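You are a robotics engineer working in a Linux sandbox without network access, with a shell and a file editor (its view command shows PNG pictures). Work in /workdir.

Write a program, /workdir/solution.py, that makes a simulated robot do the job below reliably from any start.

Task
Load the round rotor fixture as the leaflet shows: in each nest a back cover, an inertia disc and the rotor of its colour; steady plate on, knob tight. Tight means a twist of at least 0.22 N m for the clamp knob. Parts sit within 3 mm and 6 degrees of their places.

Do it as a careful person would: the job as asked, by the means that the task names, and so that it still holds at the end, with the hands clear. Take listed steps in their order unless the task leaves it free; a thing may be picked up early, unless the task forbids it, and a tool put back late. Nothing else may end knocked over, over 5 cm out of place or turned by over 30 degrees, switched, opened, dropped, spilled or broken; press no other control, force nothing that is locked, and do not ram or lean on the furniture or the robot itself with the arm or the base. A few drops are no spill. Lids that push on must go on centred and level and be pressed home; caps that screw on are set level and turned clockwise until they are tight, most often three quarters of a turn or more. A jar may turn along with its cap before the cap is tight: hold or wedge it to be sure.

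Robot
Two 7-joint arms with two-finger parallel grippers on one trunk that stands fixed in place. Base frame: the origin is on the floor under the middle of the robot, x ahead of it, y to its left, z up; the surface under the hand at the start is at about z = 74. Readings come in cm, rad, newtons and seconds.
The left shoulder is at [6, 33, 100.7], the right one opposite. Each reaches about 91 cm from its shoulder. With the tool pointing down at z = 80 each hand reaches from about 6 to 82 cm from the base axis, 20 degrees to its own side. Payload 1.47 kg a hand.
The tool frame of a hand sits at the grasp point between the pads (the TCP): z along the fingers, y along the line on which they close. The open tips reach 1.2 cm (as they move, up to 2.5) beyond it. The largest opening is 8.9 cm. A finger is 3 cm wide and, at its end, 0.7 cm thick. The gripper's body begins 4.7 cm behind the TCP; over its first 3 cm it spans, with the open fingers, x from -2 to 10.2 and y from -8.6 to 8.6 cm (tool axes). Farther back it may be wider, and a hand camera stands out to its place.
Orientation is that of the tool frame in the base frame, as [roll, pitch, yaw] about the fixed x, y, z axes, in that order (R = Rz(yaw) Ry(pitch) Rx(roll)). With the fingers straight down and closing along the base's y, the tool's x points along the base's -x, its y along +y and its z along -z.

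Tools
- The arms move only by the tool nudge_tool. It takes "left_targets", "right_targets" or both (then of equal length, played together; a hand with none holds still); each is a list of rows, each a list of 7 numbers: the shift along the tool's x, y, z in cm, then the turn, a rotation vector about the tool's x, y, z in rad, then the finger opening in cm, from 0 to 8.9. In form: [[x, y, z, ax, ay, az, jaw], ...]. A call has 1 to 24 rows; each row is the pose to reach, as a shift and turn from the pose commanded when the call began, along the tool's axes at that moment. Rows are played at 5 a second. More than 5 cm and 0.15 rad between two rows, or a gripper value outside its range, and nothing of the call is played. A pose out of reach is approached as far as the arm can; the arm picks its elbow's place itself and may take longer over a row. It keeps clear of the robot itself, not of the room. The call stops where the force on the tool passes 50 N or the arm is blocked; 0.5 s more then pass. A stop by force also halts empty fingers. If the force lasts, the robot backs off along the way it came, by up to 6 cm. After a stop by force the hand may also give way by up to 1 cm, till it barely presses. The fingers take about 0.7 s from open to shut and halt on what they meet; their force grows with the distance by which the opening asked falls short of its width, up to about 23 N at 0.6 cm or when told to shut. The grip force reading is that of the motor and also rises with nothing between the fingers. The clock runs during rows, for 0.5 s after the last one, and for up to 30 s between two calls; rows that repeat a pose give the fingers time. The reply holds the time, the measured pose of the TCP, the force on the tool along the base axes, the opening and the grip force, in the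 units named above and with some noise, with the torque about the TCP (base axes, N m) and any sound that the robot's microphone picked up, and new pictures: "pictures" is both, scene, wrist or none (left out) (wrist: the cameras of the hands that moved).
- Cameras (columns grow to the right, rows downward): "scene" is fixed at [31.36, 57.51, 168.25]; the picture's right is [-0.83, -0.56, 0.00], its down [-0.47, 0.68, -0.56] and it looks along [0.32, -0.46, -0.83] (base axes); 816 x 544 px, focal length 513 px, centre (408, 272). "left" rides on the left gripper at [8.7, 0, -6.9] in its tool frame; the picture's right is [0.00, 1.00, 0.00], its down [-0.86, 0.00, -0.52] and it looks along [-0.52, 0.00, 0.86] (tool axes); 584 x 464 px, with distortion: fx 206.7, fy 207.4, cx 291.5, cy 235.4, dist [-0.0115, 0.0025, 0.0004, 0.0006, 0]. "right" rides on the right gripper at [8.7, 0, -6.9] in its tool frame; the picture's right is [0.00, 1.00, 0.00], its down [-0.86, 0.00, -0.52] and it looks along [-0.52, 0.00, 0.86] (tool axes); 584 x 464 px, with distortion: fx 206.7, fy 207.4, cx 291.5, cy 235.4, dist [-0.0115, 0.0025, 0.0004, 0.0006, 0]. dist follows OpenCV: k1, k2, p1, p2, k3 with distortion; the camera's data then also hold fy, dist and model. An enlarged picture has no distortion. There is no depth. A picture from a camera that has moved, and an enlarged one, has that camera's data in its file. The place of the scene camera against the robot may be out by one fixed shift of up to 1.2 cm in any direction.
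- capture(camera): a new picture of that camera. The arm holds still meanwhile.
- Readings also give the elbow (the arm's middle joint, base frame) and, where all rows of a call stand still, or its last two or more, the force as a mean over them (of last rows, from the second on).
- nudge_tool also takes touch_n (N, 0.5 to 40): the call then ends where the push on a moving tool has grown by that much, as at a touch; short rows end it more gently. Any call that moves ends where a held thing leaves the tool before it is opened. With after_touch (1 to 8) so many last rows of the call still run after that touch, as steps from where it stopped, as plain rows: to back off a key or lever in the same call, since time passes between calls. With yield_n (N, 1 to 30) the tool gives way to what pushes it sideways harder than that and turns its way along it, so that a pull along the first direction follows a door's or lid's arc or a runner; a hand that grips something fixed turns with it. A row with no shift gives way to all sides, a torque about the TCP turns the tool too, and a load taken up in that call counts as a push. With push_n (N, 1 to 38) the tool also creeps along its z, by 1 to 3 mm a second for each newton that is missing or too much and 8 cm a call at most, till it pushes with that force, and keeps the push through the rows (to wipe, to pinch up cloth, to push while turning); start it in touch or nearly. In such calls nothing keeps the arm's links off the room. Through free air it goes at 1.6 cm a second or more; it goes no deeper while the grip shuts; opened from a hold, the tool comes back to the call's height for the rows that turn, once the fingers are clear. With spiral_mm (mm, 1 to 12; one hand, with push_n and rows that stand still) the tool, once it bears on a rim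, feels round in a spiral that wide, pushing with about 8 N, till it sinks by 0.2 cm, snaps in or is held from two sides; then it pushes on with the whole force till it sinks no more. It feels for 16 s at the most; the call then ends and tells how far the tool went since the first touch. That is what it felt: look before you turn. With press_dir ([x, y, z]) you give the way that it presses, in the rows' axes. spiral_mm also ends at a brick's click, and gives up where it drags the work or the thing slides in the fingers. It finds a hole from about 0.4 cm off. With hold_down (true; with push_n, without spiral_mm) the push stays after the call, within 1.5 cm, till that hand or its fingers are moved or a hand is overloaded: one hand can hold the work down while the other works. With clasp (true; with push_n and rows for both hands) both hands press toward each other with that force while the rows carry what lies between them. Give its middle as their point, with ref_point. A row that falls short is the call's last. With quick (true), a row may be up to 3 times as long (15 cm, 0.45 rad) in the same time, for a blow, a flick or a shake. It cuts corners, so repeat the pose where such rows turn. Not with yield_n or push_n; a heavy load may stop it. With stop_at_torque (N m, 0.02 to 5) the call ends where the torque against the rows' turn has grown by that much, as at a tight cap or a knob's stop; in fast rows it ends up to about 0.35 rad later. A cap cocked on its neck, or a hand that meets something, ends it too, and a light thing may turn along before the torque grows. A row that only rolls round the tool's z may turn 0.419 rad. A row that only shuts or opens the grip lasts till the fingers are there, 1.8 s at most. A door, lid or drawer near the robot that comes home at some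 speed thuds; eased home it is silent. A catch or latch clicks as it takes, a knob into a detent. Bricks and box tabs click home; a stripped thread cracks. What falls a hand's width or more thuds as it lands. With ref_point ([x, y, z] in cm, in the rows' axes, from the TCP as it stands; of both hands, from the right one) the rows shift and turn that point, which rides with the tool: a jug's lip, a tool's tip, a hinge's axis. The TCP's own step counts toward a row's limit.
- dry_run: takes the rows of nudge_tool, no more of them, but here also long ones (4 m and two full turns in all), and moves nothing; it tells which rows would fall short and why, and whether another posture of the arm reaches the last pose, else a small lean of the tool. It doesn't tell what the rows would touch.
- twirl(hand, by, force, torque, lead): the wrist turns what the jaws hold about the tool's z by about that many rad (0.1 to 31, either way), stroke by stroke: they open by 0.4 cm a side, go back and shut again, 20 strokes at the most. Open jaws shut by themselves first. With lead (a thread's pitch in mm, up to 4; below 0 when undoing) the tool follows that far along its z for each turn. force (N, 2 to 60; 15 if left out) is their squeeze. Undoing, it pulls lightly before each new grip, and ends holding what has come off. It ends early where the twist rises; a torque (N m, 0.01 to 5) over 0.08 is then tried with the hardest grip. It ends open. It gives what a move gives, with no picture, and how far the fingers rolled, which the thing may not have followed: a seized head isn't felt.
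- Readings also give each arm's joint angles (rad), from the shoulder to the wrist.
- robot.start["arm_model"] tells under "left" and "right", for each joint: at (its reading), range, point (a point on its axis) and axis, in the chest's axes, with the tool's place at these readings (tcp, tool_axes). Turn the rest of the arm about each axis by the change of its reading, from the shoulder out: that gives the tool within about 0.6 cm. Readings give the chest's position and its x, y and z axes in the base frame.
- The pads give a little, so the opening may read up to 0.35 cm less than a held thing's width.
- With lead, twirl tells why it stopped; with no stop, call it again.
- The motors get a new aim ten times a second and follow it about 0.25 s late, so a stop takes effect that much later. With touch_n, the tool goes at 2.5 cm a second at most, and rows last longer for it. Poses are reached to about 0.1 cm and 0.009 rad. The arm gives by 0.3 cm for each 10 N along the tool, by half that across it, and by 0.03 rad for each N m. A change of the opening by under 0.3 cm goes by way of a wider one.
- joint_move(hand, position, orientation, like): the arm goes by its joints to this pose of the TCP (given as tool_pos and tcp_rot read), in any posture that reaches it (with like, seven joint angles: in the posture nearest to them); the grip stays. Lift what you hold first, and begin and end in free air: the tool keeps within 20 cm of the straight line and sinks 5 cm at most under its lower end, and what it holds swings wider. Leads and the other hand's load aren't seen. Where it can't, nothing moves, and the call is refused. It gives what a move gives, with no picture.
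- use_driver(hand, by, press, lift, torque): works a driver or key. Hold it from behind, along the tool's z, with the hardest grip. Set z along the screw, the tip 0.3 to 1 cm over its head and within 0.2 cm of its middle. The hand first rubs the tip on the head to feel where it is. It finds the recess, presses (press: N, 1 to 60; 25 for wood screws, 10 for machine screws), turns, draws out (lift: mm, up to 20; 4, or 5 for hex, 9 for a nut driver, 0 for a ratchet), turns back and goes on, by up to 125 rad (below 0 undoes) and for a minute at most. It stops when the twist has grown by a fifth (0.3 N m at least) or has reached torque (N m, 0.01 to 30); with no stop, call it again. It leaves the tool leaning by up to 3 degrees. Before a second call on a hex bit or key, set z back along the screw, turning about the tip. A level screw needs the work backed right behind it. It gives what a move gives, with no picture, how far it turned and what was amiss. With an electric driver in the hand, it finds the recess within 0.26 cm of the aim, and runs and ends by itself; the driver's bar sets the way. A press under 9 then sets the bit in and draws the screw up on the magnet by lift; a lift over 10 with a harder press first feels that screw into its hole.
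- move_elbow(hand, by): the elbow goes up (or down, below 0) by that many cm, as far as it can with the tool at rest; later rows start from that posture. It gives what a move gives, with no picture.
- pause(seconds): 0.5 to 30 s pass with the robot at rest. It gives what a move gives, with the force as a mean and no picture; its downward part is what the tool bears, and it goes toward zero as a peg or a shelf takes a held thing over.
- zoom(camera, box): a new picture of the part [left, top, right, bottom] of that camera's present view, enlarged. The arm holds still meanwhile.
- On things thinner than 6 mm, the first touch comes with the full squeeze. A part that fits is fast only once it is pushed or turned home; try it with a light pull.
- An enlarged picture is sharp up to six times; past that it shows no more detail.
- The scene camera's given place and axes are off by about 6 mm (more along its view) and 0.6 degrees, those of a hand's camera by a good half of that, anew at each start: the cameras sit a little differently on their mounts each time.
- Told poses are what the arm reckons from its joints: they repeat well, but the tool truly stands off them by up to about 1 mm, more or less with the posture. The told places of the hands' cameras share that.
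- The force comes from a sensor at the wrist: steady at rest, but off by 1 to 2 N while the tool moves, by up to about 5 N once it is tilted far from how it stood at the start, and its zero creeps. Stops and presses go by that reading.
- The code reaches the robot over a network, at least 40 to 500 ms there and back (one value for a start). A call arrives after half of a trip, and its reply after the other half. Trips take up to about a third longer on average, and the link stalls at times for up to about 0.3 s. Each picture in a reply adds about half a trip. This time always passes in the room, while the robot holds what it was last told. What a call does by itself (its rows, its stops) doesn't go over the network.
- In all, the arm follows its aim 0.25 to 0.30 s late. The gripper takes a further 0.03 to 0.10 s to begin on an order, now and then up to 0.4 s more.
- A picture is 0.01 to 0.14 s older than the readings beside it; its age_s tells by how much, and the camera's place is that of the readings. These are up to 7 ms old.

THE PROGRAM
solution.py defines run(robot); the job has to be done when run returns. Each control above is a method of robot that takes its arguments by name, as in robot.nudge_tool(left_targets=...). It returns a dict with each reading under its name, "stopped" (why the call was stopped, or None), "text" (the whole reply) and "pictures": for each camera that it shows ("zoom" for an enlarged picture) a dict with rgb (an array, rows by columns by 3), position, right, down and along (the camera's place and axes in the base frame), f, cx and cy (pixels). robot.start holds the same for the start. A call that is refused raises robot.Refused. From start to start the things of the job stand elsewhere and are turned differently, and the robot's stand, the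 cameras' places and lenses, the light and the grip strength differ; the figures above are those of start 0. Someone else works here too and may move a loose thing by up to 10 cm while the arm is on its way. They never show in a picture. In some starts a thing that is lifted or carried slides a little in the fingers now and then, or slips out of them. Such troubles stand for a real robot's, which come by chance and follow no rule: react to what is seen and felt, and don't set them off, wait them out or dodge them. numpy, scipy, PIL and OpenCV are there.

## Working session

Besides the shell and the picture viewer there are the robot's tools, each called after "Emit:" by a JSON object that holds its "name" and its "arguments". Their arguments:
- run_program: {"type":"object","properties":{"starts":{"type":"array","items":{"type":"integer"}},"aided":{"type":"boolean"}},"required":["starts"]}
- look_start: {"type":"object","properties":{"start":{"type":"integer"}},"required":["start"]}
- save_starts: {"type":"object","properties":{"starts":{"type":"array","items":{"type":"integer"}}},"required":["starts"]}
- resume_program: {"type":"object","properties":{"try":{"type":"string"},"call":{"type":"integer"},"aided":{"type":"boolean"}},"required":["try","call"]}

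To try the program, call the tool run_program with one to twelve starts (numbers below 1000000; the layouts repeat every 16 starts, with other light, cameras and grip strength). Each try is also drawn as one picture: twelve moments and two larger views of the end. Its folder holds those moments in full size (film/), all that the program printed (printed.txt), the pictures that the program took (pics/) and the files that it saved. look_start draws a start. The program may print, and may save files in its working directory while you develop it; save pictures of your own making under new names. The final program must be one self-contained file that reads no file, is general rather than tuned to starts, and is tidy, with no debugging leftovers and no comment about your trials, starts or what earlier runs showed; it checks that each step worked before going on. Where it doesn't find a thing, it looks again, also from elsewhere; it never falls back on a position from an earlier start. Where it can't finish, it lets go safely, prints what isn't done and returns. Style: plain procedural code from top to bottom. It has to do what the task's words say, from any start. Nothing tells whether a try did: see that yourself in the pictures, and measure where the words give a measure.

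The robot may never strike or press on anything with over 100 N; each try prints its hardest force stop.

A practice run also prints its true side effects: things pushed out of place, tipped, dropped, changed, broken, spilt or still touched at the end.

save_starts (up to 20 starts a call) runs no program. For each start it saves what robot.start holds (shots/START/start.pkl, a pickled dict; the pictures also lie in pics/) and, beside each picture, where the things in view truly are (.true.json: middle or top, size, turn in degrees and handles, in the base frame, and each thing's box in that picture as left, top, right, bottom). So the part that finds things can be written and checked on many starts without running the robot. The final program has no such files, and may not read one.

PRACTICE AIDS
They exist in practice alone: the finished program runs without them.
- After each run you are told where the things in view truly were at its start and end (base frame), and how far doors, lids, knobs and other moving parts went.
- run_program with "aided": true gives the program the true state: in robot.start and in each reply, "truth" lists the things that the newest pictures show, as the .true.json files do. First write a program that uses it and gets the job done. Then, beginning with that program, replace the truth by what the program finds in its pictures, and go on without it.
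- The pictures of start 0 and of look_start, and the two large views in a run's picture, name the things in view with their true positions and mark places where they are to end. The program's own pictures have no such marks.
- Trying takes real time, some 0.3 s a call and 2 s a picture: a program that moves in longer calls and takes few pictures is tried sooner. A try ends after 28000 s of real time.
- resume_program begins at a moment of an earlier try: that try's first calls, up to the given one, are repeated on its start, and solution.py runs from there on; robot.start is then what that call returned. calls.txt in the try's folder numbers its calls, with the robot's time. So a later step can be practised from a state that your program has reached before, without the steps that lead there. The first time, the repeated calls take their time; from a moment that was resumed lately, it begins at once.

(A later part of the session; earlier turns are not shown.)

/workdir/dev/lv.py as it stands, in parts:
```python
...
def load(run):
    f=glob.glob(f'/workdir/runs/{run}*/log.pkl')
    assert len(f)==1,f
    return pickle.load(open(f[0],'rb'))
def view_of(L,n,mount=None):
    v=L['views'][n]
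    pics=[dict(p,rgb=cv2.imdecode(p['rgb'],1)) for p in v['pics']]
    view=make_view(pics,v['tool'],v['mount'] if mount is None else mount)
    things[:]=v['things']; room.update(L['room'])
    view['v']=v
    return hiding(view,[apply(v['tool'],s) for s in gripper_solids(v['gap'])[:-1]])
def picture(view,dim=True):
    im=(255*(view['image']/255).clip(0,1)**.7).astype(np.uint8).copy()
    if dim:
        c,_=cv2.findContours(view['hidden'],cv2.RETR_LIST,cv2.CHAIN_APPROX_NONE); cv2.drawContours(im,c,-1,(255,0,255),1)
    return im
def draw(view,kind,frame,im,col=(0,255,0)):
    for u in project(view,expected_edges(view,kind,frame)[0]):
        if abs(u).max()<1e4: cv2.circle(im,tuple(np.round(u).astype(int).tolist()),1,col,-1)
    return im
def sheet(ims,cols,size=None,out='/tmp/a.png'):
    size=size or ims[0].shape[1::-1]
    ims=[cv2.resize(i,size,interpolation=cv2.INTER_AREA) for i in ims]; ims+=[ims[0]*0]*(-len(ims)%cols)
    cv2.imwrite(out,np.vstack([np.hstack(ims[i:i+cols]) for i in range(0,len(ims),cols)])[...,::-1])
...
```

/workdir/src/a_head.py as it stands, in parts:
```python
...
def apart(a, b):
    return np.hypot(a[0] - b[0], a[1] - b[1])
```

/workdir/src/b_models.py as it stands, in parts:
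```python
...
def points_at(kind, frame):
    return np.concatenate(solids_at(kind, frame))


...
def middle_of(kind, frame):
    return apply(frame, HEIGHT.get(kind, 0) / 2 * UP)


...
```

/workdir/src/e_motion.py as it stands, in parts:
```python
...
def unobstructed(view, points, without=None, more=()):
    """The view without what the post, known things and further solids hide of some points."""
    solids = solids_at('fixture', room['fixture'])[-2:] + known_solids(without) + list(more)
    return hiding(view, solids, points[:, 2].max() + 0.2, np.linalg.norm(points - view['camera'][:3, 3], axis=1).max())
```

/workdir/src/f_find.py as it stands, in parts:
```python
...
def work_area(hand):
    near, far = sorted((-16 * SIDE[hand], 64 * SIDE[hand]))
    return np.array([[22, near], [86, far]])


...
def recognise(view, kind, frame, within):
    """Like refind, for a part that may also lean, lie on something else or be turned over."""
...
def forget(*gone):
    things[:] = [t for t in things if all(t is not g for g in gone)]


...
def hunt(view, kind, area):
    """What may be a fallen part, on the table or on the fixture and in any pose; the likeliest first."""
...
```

View /workdir/runs/021_start16/film.png

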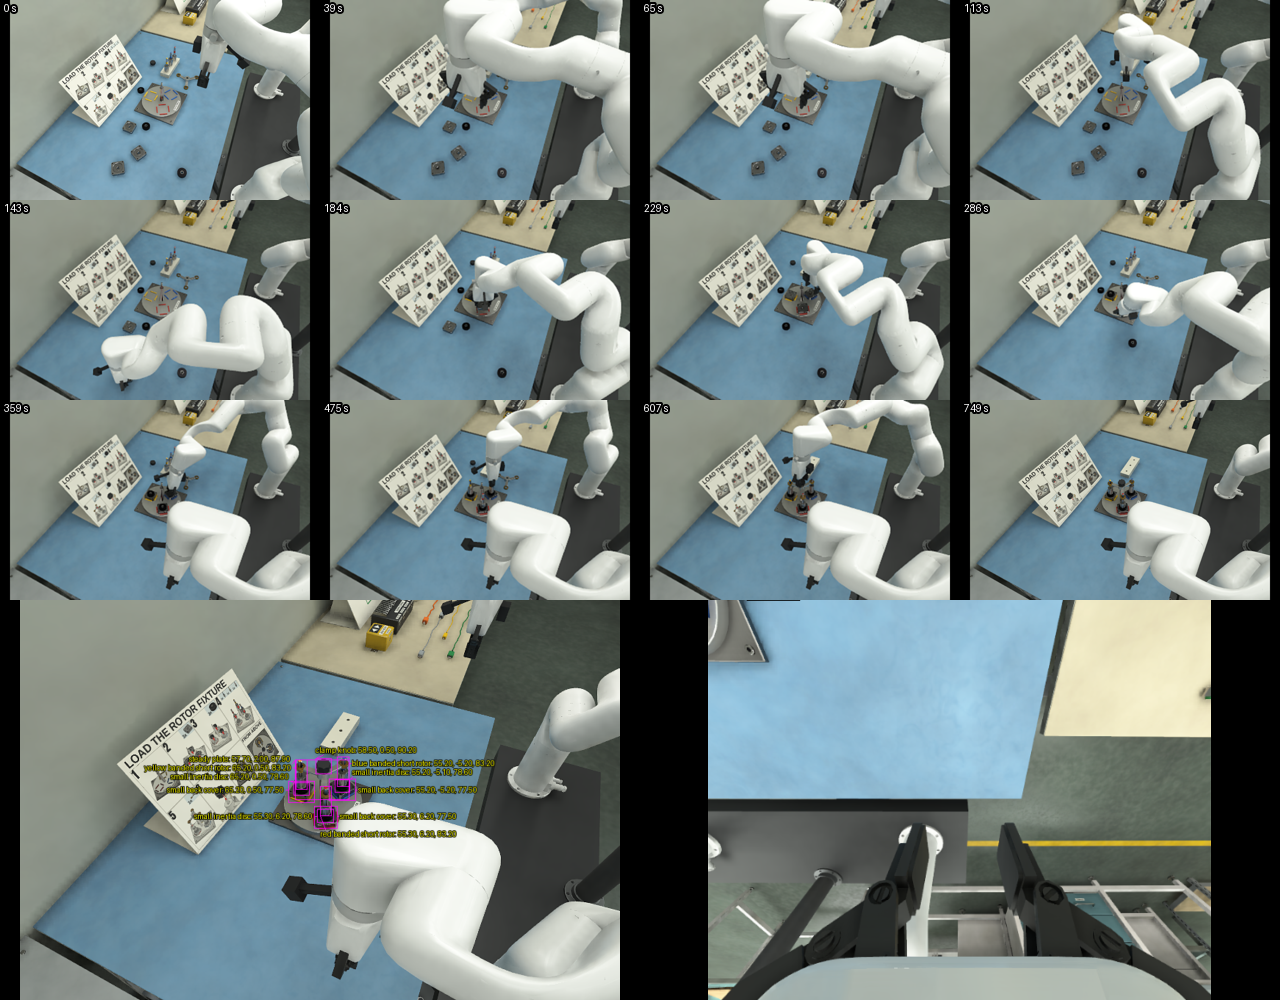

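```bash
cd /workdir; cat > dev/t_hunt.py <<'EOF'
__name__='x'
exec(open('/workdir/dev/lv.py').read())
def say(*a): pass
run,kind=sys.argv[1:3]; L=load(run); ims=[]
for n in map(int,sys.argv[3:]):
    view=view_of(L,n); v=view['v']
    for t in things: t.setdefault('quality',1)
    area=work_area(v['hand'])
    if len(v['pics'])<6:
        c=v['tool'][:2,3]; area=c+[[-16],[16]]
    t0=time.time(); found=hunt(view,kind,area)
    print(n,v['hand'],len(v['pics']),'%.1fs'%(time.time()-t0),'truth',[np.round(t['centre'],1).tolist() for t in v['truth'] or [] if kind in t['name'] and 'centre' in t], 'listed',[t['frame'][:3,3].round(1).tolist() for t in things if t['kind']==kind])
    im=picture(view)
    for k,m in enumerate(found[:5]):
        print('   ',middle_of(kind,m['frame']).round(1),'up %.2f'%m['frame'][2,2],'q %.2f'%m['quality'],'support %.0f'%m['support'])
        draw(view,kind,m['frame'],im,(0,255,0) if k==0 else (255,0,0))
    ims.append(im)
sheet(ims,2,(800,600))
EOF
python3 dev/t_hunt.py 019_start16 cover 18 19 20 21; grep -n "#1[5-9]\|#2[0-5]\|STOP" runs/016_start11/trace.txt | cut -c1-160 | head -30
```

```text
18 left 4 10.7s truth [[55.2, 6.3, 77.5], [55.8, 19.3, 75.9], [65.2, 0.5, 77.5]] listed [[65.2, 0.6, 76.6], [55.2, 6.3, 76.6]]
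    [55.9 19.2 75.6] up 0.96 q 0.91 support 96
    [55.4 19.5 77.3] up -0.72 q 0.60 support 20
    [58.3 15.1 75.4] up 0.61 q 0.67 support 20
    [53.8 -1.6 79.8] up -0.57 q 0.64 support 18
    [55.1 -3.9 77.2] up -1.00 q 0.55 support 18
19 right 4 8.6s truth [[55.2, 6.3, 77.5], [55.8, 19.3, 75.9], [65.2, 0.5, 77.5]] listed [[65.2, 0.6, 76.6], [55.2, 6.3, 76.6]]
    [55.1 -6.1 77.1] up -1.00 q 0.61 support 24
    [64.4  3.2 79.4] up 0.69 q 0.67 support 20
    [64.   3.1 79.5] up 0.68 q 0.57 support 13
20 left 6 16.0s truth [[55.2, 6.3, 77.5], [55.8, 19.3, 75.9], [65.2, 0.5, 77.5]] listed [[65.2, 0.6, 76.6], [55.2, 6.3, 76.6]]
    [55.8 19.3 76. ] up 0.95 q 0.96 support 106
    [54.7 -4.5 77.1] up -1.00 q 0.62 support 26
    [74.9 13.  76.1] up 0.60 q 0.62 support 16
    [76.2 26.2 75.9] up 0.55 q 0.60 support 15
    [75.5 20.1 76. ] up 0.62 q 0.60 support 15
21 right 6 15.0s truth [[55.2, 6.3, 77.5], [55.8, 19.3, 75.9], [65.2, 0.5, 77.5]] listed [[65.2, 0.6, 76.6], [55.2, 6.3, 76.6]]
    [54.8 -5.6 77.3] up -1.00 q 0.61 support 24
    [55.2 -5.4 76.5] up -1.00 q 0.58 support 21
    [ 73.6 -11.6  76. ] up 0.61 q 0.67 support 20
    [75.3  9.6 75.9] up 0.64 q 0.62 support 16
    [74.8  2.6 75.9] up 0.65 q 0.62 support 16
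29:101 STOP left stopped in row 3 (left hand): the held thing left the tool; the commanded pose is now the measured one [56.818 38.211 79.81   3.142 -0.001  0.2
54:153   #15 held cover q 0.77 at [65.14  0.5  78.51] off [-0.05 -0.06  0.06] [ 0.004  0.005 -0.   ] ERR [ 0.04 -0.11  0.01]
55:153   #15 base cover q 0.21 at [58.55  0.48 76.63] off [ 0.04 -0.05 -0.01] [-0. -0.  0.] 
58:160   #16 placed cover q 0.66 at [65.16  0.5  76.59] off [ 0.01  0.01 -0.03] [ 0.    -0.     0.005] ERR [ 0.06 -0.1  -0.01]
62:166   #17 pick cover q 0.91 at [50.53 23.02 74.  ] off [-0.1   0.09 -0.05] [-0.     0.001  0.001] ERR [ 0.03 -0.08  0.  ]
65:178   #18 held cover q 0.75 at [55.25  6.29 78.08] off [-0.02 -0.06 -0.4 ] [-0.002 -0.017  0.001] ERR [ 0.05 -0.02 -0.02]
66:178   #18 base cover q 0.34 at [58.52  0.56 76.62] off [ 0.01  0.03 -0.01] [-0.  0. -0.] 
69:186   #19 placed cover q 0.73 at [55.28  6.27 76.6 ] off [-0.03 -0.07 -0.03] [ 0. -0.  0.] ERR [ 0.08 -0.03 -0.  ]
73:192   #20 pick cover q 0.91 at [59.71 43.73 74.  ] off [ 0.09 -0.09 -0.05] [ 0.    -0.     0.002] ERR [ 0.01 -0.07 -0.  ]
76:200 STOP left stopped in row 12 (left hand): the held thing left the tool; the commanded pose is now the measured one [53.263 -4.184 84.258  3.14   0.    -2.
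85:225   #22 pick cover q 0.91 at [57.27 35.47 74.02] off [-0.1  -0.1  -0.04] [-0.    -0.     0.001] ERR [-0.03 -0.03  0.02]
88:236   #23 held cover q 0.74 at [55.22 -5.2  78.5 ] off [-0.01 -0.06 -0.06] [ 0.001 -0.001 -0.001] ERR [-0.07  0.    0.  ]
89:236   #23 base cover q 0.12 at [58.49  0.5  76.63] off [-0.02 -0.02 -0.01] [-0.  0.  0.] 
92:244   #24 placed cover q 0.77 at [55.19 -5.21 76.62] off [ 0.02 -0.03 -0.02] [ 0.    -0.     0.001] ERR [-0.01 -0.01  0.02]
96:252   #25 pick disc q 1.00 at [65.34 40.19 74.05] off [ 0.16 -0.11 -0.  ] [ 0.  0. -0.] ERR [ 0.04 -0.01  0.05]
121:308 STOP left stopped in row 18 (left hand): the held thing left the tool; the commanded pose is now the measured one [55.23  -5.627 82.736  3.141 -0.002 -1
```

```bash
cd /workdir; sed -n 121,135p runs/016_start11/trace.txt | cut -c1-160;  cat > /tmp/ls.py <<'EOF'
__name__='x'
exec(open('/workdir/dev/lv.py').read())
L=load(sys.argv[1])
for v in L['views']: print(v['n'],v['hand'],len(v['pics']),v['tool'][:3,3].round(0),[s[0] for s in v['shows']], v['load'] and v['load']['kind'])
EOF
python3 /tmp/ls.py 020_start4; cat dev/lay.py
```

```text
308 STOP left stopped in row 18 (left hand): the held thing left the tool; the commanded pose is now the measured one [55.23  -5.627 82.736  3.141 -0.002 -1.568
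310 go left [ 49.     32.    118.      3.142   0.      1.571] via [ 52.  -3. 115.] [ 49.  32. 118.]
318 go right [ 49.    -32.    118.      3.142   0.     -1.571] via [ 34. -44. 118.] [ 49. -32. 118.]
330   seen right plate [ 63.839 -43.514  74.046] 52 q 0.89
330   seen right holder [ 62.229 -25.034  74.055] 80 q 0.88
330   seen right yellow [ 63.309 -19.134  74.651] -4 q 0.85
330   seen right knob [ 50.582 -18.179  74.05 ] 7 q 0.80
330   seen right blue [ 62.211 -25.04   74.652] -4 q 0.73
330   seen right red [ 61.146 -30.946  74.652] 3 q 0.70
330 go left [ 42.     14.    116.      3.142   0.      2.2  ] via [ 49.  32. 118.] [ 42.  14. 118.]
342   seen left holder [78.122  3.246 74.052] -75 q 0.58
342 go left [ 34.     44.    106.      3.142   0.      0.   ] via [ 42.  14. 116.] [ 34.  44. 116.]
355 go right [ 42.    -14.    116.      3.142   0.     -2.2  ] via [ 49. -32. 118.] [ 42. -14. 118.]
358   seen right knob [ 50.581 -18.194  74.051] 6 q 0.96
358   seen right red [ 61.109 -30.911  74.652] 2 q 0.92
0 left 1 [51. 43. 81.] ['pick cover'] None
1 left 1 [44. 37. 86.] ['blind'] None
2 left 1 [51. 38. 86.] ['blind'] None
3 left 1 [49. 42. 86.] ['blind'] None
4 left 4 [ 49.  32. 118.] [] None
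5 left 1 [48. 39. 86.] ['blind'] None
6 left 1 [45. 37. 84.] ['blind'] None
7 left 1 [51. 38. 84.] ['blind'] None
8 left 1 [49. 42. 84.] ['blind'] None
9 left 1 [53. 33. 81.] ['pick disc'] None
10 left 1 [48. 30. 85.] ['blind'] None
11 left 1 [54. 30. 85.] ['blind'] None
12 left 1 [54. 34. 85.] ['blind'] None
13 left 4 [ 49.  32. 118.] [] None
14 left 1 [52. 32. 84.] ['blind'] None
15 left 1 [48. 30. 84.] ['blind'] None
16 left 1 [54. 30. 84.] ['blind'] None
17 left 1 [53. 34. 84.] ['blind'] None
18 right 1 [ 53. -42.  82.] ['pick knob'] None
19 right 1 [ 48. -37.  85.] ['blind'] None
20 right 1 [ 55. -38.  85.] ['blind'] None
21 right 1 [ 53. -42.  85.] ['blind'] None
22 right 4 [ 49. -32. 118.] [] None
23 right 1 [ 52. -39.  84.] ['blind'] None
24 right 1 [ 48. -37.  85.] ['blind'] None
25 right 1 [ 55. -38.  85.] ['blind'] None
26 right 1 [ 53. -42.  85.] ['blind'] None
27 right 1 [ 68. -22.  93.] ['pick yellow'] None
28 right 1 [ 52. -20.  85.] ['blind'] None
29 right 1 [ 58. -18.  85.] ['blind'] None
30 right 1 [ 58. -22.  85.] ['blind'] None
31 right 1 [ 68. -34.  93.] ['pick red'] None
32 right 1 [ 56. -34.  85.] ['blind'] None
33 right 1 [ 63. -34.  84.] ['blind'] None
34 right 1 [ 61. -38.  84.] ['blind'] None
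35 right 4 [ 49. -32. 118.] [] None
36 left 4 [ 49.  32. 118.] [] None
37 right 4 [ 49. -32. 118.] [] None

def blind_examine(robot, hand, thing):
    look(robot, hand, np.concatenate(solids_at(thing['kind'], thing['frame'])), 1.2)['log']['shows'].append(('blind', thing['kind'], thing['frame'], thing['frame'], 0))
    return thing['frame']
def lay(robot, thing, stage, hand, yaws=None):
    """dev: turn a part one step away from upright and leave it on the table"""
    global examine, ways_to_lay
    kind = thing['kind']; keep = examine, ways_to_lay
    if thing['frame'][2, 2] < 0.9: examine = blind_examine
    body = np.concatenate(gripper_solids(WIDTH[kind] + 1.2))
    def lays(kind, grip):
        rest = rests(kind)[stage]
        return 0, [f for f in (rest, rest @ rigid(yaw=PI)) if -(f @ inverse(grip))[2, 2] > np.cos(STEEPEST) and apply(f @ inverse(grip), body)[:, 2].min() > -0.1]
    ways_to_lay = lays
    H = margins(thing)
    ways = [(d + c, p, g) for d, g in side_grips(kind) if lays(kind, g)[1] for c, p, _ in [best_pose(hand, kind, alike(kind, thing['frame']), g, H, 6)] if p is not None]
    _, pose, grip = min(ways, key=lambda w: w[0])
    say('=== lay', kind, stage, pose)
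    ok = pick(robot, hand, thing, pose, grip)
    if ok: set_down(robot, hand)
    examine, ways_to_lay = keep
    return things[-1] if ok else None
def photo(robot, hand, thing, rolls=((0.3, 0.3), (1.8, 0), (-1.3, 0))):
    c = middle_of(thing['kind'], thing['frame'])
    set_jaws(robot, hand, 8.9)
    for roll, tilt in rolls:
        yaw = bearing(hand, c) + roll * SIDE[hand]
        if travel(robot, hand, upright(*(c + (-2 - 14 * tilt) * toward(yaw) + 9 * UP), yaw, tilt)):
            blind_examine(robot, hand, thing)
```

```bash
cd /workdir; cat > dev/t_hunt2.py <<'EOF'
__name__='x'
exec(open('/workdir/dev/lv.py').read())
def say(*a): pass
L=load('020_start4'); ims=[]
for n,kind in [(4,'cover'),(13,'disc'),(13,'cover'),(22,'knob'),(35,'yellow'),(35,'red')]:
    view=view_of(L,n); v=view['v']
    for t in things: t.setdefault('quality',1)
    odd=[t for t in things if t['kind']==kind and t['frame'][2,2]<.9]; forget(*odd)
    area=work_area(v['hand'])
    t0=time.time(); found=hunt(view,kind,area)
    print(n,kind,'%.1fs'%(time.time()-t0),'odd',[(middle_of(kind,t['frame']).round(1).tolist(),t['frame'][2,2].round(2)) for t in odd])
    for k,m in enumerate(found[:4]):
        print('   ',middle_of(kind,m['frame']).round(1),'up %.2f'%m['frame'][2,2],'q %.2f'%m['quality'],'support %.0f'%m['support'])
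print('close')
for v in L['views']:
    for tag,kind,fr,guess,q in v['shows']:
        if tag!='blind': continue
        view=view_of(L,v['n']); th=[t for t in things if t['kind']==kind and apart(t['frame'][:,3],guess[:,3])<1]
        m=recognise(unobstructed(view,points_at(kind,guess),th[0] if th else None),kind,guess,1.2)
        print(v['n'],kind,'guess up %.2f'%guess[2,2], None if m is None else ('up %.2f q %.2f sup %.0f'%(m['frame'][2,2],m['quality'],m['support']),(middle_of(kind,m['frame'])-middle_of(kind,guess)).round(2)))
EOF
python3 dev/t_hunt2.py; python3 dev/t_hunt.py 016_start11 disc 31 32 33 34
```

```text
4 cover 14.9s odd [([50.1, 40.0, 76.9], np.float64(-0.0))]
    [49.9 40.  77. ] up -0.00 q 0.81 support 29
    [64.8  6.5 76.1] up 0.54 q 0.81 support 29
    [65.1  0.4 76.3] up 0.48 q 0.76 support 26
    [64.3  3.3 79.6] up 0.49 q 0.74 support 24
13 disc 8.7s odd [([54.0, 32.0, 76.2], np.float64(0.0))]
    [53.8 31.4 76.2] up -0.00 q 0.83 support 31
    [86.3 -2.2 76.6] up -0.08 q 0.60 support 15
    [47.9  2.7 78.9] up 0.00 q 0.60 support 15
    [47.8 -3.9 78.9] up 0.00 q 0.55 support 12
13 cover 15.0s odd [([50.1, 40.0, 74.8], np.float64(-1.0))]
    [49.9 40.  75.2] up -1.00 q 1.00 support 64
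    [63.9  6.6 76.1] up 0.47 q 0.88 support 34
    [65.1  0.5 76.3] up 0.47 q 0.71 support 23
    [64.2  3.4 79.5] up 0.50 q 0.71 support 23
22 knob 30.8s odd [([54.0, -40.0, 75.9], np.float64(0.0))]
    [ 53.9 -39.9  75.9] up 0.00 q 0.68 support 22
    [ 54.3 -40.3  76.7] up -0.03 q 0.68 support 22
    [49.2  9.  76.3] up 0.72 q 0.61 support 21
    [48.6  6.6 78.3] up 0.81 q 0.59 support 19
35 yellow 11.1s odd [([58.0, -20.0, 75.6], np.float64(-0.0))]
    [ 58.8 -19.9  75.5] up 0.02 q 0.81 support 61
35 red 11.0s odd [([62.1, -36.1, 75.5], np.float64(-0.0))]
    [ 61.8 -36.1  75.5] up -0.00 q 0.59 support 23
close
1 cover guess up -0.00 ('up -0.00 q 0.95 sup 39', array([-0.12, -0.04, -0.01]))
2 cover guess up -0.00 ('up -0.00 q 0.81 sup 29', array([-0.05, -0.03, -0.01]))
3 cover guess up -0.00 ('up -0.00 q 0.95 sup 39', array([-0.13, -0.01, -0.  ]))
5 cover guess up -0.00 ('up 0.00 q 0.69 sup 21', array([-0.26, -0.  ,  0.  ]))
6 cover guess up -1.00 ('up -1.00 q 0.95 sup 59', array([-0.02, -0.1 ,  0.02]))
7 cover guess up -1.00 ('up -1.00 q 0.70 sup 34', array([ 0.05, -0.15,  0.02]))
8 cover guess up -1.00 ('up -1.00 q 0.70 sup 34', array([-0.03, -0.02,  0.02]))
10 disc guess up 0.00 ('up 0.00 q 1.00 sup 42', array([-0.13, -0.69, -0.01]))
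11 disc guess up 0.00 ('up 0.00 q 1.00 sup 42', array([-0.11, -0.74, -0.01]))
12 disc guess up 0.00 ('up 0.00 q 1.00 sup 42', array([-0.11, -0.69, -0.01]))
14 disc guess up 0.00 ('up 0.00 q 0.95 sup 39', array([-0.22, -0.68, -0.01]))
15 disc guess up -1.00 None
16 disc guess up -1.00 ('up -1.00 q 0.81 sup 29', array([-0.15,  0.06, -0.03]))
17 disc guess up -1.00 ('up -0.92 q 0.62 sup 16', array([-0.44,  0.42, -0.65]))
19 knob guess up 0.00 ('up 0.00 q 0.82 sup 31', array([-0.16,  0.04,  0.01]))
20 knob guess up 0.00 ('up 0.00 q 0.82 sup 31', array([-0.09,  0.04,  0.  ]))
21 knob guess up 0.00 ('up 0.12 q 0.84 sup 33', array([0.03, 0.02, 0.07]))
23 knob guess up 0.00 ('up 0.05 q 0.80 sup 30', array([-0.14,  0.13,  0.02]))
24 knob guess up 0.00 ('up 0.00 q 0.82 sup 31', array([-0.14,  0.07, -0.01]))
25 knob guess up 0.00 ('up 0.00 q 0.80 sup 30', array([-0.07,  0.06,  0.  ]))
26 knob guess up 0.00 ('up 0.12 q 0.82 sup 31', array([ 0.06, -0.01,  0.11]))
28 yellow guess up -0.00 ('up -0.01 q 0.82 sup 49', array([ 0.7 ,  0.11, -0.33]))
29 yellow guess up -0.00 ('up -0.00 q 0.75 sup 41', array([ 0.72,  0.11, -0.01]))
30 yellow guess up -0.00 ('up -0.01 q 0.82 sup 49', array([ 0.72,  0.01, -0.27]))
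32 red guess up -0.00 ('up -0.00 q 0.79 sup 46', array([-0.15,  0.04, -0.02]))
33 red guess up -0.00 ('up -0.00 q 0.79 sup 46', array([-0.1 ,  0.08, -0.01]))
34 red guess up -0.00 ('up -0.00 q 0.93 sup 60', array([-0.07,  0.06, -0.01]))
31 left 1 2.8s truth [[60.1, 21.1, 74.7], [55.3, 6.2, 78.6], [65.2, 0.5, 78.6]] listed [[60.1, 21.2, 74.1], [65.2, 0.5, 77.9], [55.3, 6.1, 77.9]]
32 left 4 3.5s truth [[50.2, -0.9, 77.3], [55.3, 6.2, 78.6], [65.2, 0.5, 78.6]] listed [[65.2, 0.5, 77.9], [55.3, 6.1, 77.9]]
    [50.2 -0.9 77.3] up 1.00 q 0.86 support 69
    [50.2  0.3 78.6] up -0.07 q 0.71 support 23
    [59.3 -1.5 78.1] up 0.02 q 0.71 support 23
    [58.1  0.3 78.4] up -0.10 q 0.68 support 16
    [50.5  1.  79. ] up 0.47 q 0.52 support 10
33 right 4 5.3s truth [[50.2, -0.9, 77.3], [55.3, 6.2, 78.6], [65.2, 0.5, 78.6]] listed [[65.2, 0.5, 77.9], [55.3, 6.1, 77.9]]
    [50.3 -0.9 77.3] up 1.00 q 0.81 support 61
    [58.9  0.7 78.7] up 0.00 q 0.79 support 28
    [59.2  1.9 78.7] up 0.00 q 0.67 support 20
    [48.   5.  78.7] up -0.00 q 0.57 support 13
    [50.5 -2.1 78.7] up 0.37 q 0.52 support 10
34 left 6 9.1s truth [[50.2, -0.9, 77.3], [55.3, 6.2, 78.6], [65.2, 0.5, 78.6]] listed [[65.2, 0.5, 77.9], [55.3, 6.1, 77.9]]
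    [50.2 -1.  77.3] up 1.00 q 0.97 support 83
    [51.  -2.3 74.8] up 1.00 q 0.58 support 29
    [62.5 -4.  76.2] up 0.00 q 0.71 support 23
    [81.7  5.1 75.8] up 0.27 q 0.67 support 20
    [59.7 -1.4 75.6] up -0.09 q 0.64 support 18
```

```bash
cd /workdir; grep -h "twirl" runs/019*/trace.txt runs/021*/trace.txt runs/016*/trace.txt| cut -d' ' -f2- | sed 's/[0-9.]\+/N/g' | cut -c1-260 | sed 's/\[ *N.*//' | sort | uniq -c | sort -rn | head -20; grep -A8 "lower knob" runs/021_start11/trace.txt | cut -c1-330; grep -h "lower knob" runs/019*/trace.txt runs/021*/trace.txt
```

```text
     33 twirl None ['fingers rolled: N', 'strokes: N'] 
     11 twirl the twist at the wrist rose to the torque asked for ['fingers rolled: N', 'strokes: N', 'stopped: the twist at the wrist rose to the torque asked for'] 
      4 twirl the grip shut on nothing ['heard: thud, thud', 'fingers rolled: N', 'strokes: N', 'stopped: the grip shut on nothing'] 
      2 twirl the grip shut on nothing ['heard: thud', 'fingers rolled: N', 'strokes: N', 'stopped: the grip shut on nothing'] 
486 lower knob 0 [-0.009  0.014  0.744] [0.1, -0.5, 1.1] 3.48
527 twirl None ['fingers rolled: 10.001', 'strokes: 5'] [58.53   0.51  92.56   3.15  -0.01  -0.194]
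568 twirl None ['fingers rolled: 10.001', 'strokes: 5'] [58.47   0.51  92.38   3.153  0.004 -0.769]
609 twirl None ['fingers rolled: 10.001', 'strokes: 5'] [58.52   0.54  92.2    3.136  0.002 -1.344]
657 twirl the twist at the wrist rose to the torque asked for ['fingers rolled: 7.976', 'strokes: 5', 'stopped: the twist at the wrist rose to the torque asked for'] [58.55   0.57  92.16   3.136 -0.002  0.4  ]
660   #46 placed knob q 0.82 at [58.54  0.57 89.08] off [ 0.    0.02 -0.  ] [-0.    -0.    -0.264] ERR [0.04 0.07 0.08]
660 go right [ 34.    -44.    106.      3.142   0.      0.   ] via [ 59.   1. 106.] [ 46. -22. 106.] [ 34. -44. 106.]
665 go left [ 34.     44.    106.      3.142   0.      0.   ] via [ 34.  44. 106.] [ 34.  44. 106.] [ 34.  44. 106.]
405 lower knob 0 [ 0.004 -0.001  1.313] [-0.5, 0.1, -0.3] 3.49
422 lower knob 1 [0.    0.    0.583] [-4.0, -3.9, 8.7] 3.49
456 lower knob 0 [-0.026 -0.031  0.726] [-0.5, -0.1, -0.6] 3.48
418 lower knob 0 [ 0.032 -0.002  0.75 ] [-0.1, 0.4, 0.5] 3.48
457 lower knob 0 [0.028 0.048 0.744] [-0.3, 0.4, 1.0] 3.49
682 lower knob 0 [0.09  0.066 0.748] [3.5, 2.4, 0.1] 3.48
490 lower knob 0 [ 0.028 -0.006  0.733] [0.2, -0.3, 1.9] 3.48
417 lower knob 0 [-0.021  0.023  0.717] [0.1, 0.1, 0.6] 3.49
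438 lower knob 0 [0.03  0.024 0.741] [0.8, 0.0, 0.6] 3.48
455 lower knob 0 [ 0.015 -0.011  0.743] [0.0, 0.1, 0.8] 3.48
486 lower knob 0 [-0.009  0.014  0.744] [0.1, -0.5, 1.1] 3.48
539 lower knob 0 [0.039 0.051 0.064] [-0.3, 0.3, 1.4] 3.48
567 lower knob 0 [-0.003 -0.056  0.752] [-0.2, 0.0, 0.8] 3.48
```

```bash
cd /workdir; grep -A40 "plan knob" runs/021_start16/trace.txt | cut -c1-230; python3 dev/lv.py 021_start16 43 44 45 46
```

```text
514 === plan knob 0 right [ 77.141 -27.26   77.019   3.142  -0.18    0.015] direct False cost 20.1 theta 0.18
516 go right [ 77.141 -27.26   82.534   3.142  -0.18    0.015] via [58.  0. 94.] [ 68. -13.  94.] [ 77. -27.  94.]
522   #44 pick knob q 1.00 at [ 77.27 -27.28  74.01] off [ 0.03 -0.04  0.  ] [ 0.    -0.    -0.002] ERR [-0.03 -0.08  0.01]
527 gripped knob right gap 3.48 err [ 0.031 -0.037  0.067] [0.1, -0.4, 0.7]
528 go right [ 57.941 -15.941  81.756   3.138  -0.178  -0.65 ] via [ 77. -27.  82.] [ 70. -12.  82.] [ 58. -16.  82.]
539 lower knob 0 [0.039 0.051 0.064] [-0.3, 0.3, 1.4] 3.48
539 set down knob [ 57.941 -15.941  77.056   3.138  -0.178  -0.65 ] True
542 checkpoint 276
542 === plan knob 0 right [ 58.04  -15.949  77.06    3.14   -0.004   0.131] direct True cost -0.8 theta 0.00
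544 go right [ 58.04  -15.949  82.472   3.14   -0.004   0.131] via [ 58. -16.  82.] [ 58. -16.  82.] [ 58. -16.  82.]
547   #45 pick knob q 1.00 at [ 58.05 -15.95  74.04] off [-0.01  0.   -0.03] [-0.     0.     0.002] ERR [-0.05 -0.04  0.04]
553 gripped knob right gap 3.48 err [ 0.001 -0.057  0.021] [0.1, 0.2, 1.1]
554 go right [58.498  0.467 95.179  3.137 -0.001  0.388] via [ 58. -16.  97.] [58. -8. 97.] [58.  0. 97.]
560   #46 held knob q 1.00 at [58.5   0.42 92.19] off [-0.02 -0.03 -0.03] [-0.002  0.001 -0.008] ERR [ 0.01 -0.08 -0.01]
560   #46 base knob q 0.21 at [58.52  0.46 76.6 ] off [0.01 0.01 0.  ] [0.    0.    0.001] 
560 line up knob [ 0.025  0.029  0.029  0.001 -0.002  0.009]
567 lower knob 0 [-0.003 -0.056  0.752] [-0.2, 0.0, 0.8] 3.48
607 twirl None ['fingers rolled: 10.001', 'strokes: 5'] [58.47   0.48  92.62   3.126 -0.005 -0.174]
649 twirl None ['fingers rolled: 10.001', 'strokes: 5'] [58.51   0.44  92.5    3.15  -0.007 -0.757]
691 twirl None ['fingers rolled: 10.001', 'strokes: 5'] [58.53   0.38  92.33   3.147 -0.004 -1.325]
738 twirl the twist at the wrist rose to the torque asked for ['fingers rolled: 7.767', 'strokes: 5', 'stopped: the twist at the wrist rose to the torque asked for'] [58.49   0.46  92.29   3.136 -0.005  0.028]
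742   #47 placed knob q 0.77 at [58.53  0.42 88.99] off [ 0.01 -0.04 -0.01] [-0.    0.   -0.36] ERR [ 0.03 -0.08 -0.01]
742 go right [ 34.    -44.    106.      3.142   0.      0.   ] via [ 58.   0. 106.] [ 46. -22. 106.] [ 34. -44. 106.]
747 go left [ 34.     44.    106.      3.142   0.      0.   ] via [ 34.  44. 106.] [ 34.  44. 106.] [ 34.  44. 106.]
```

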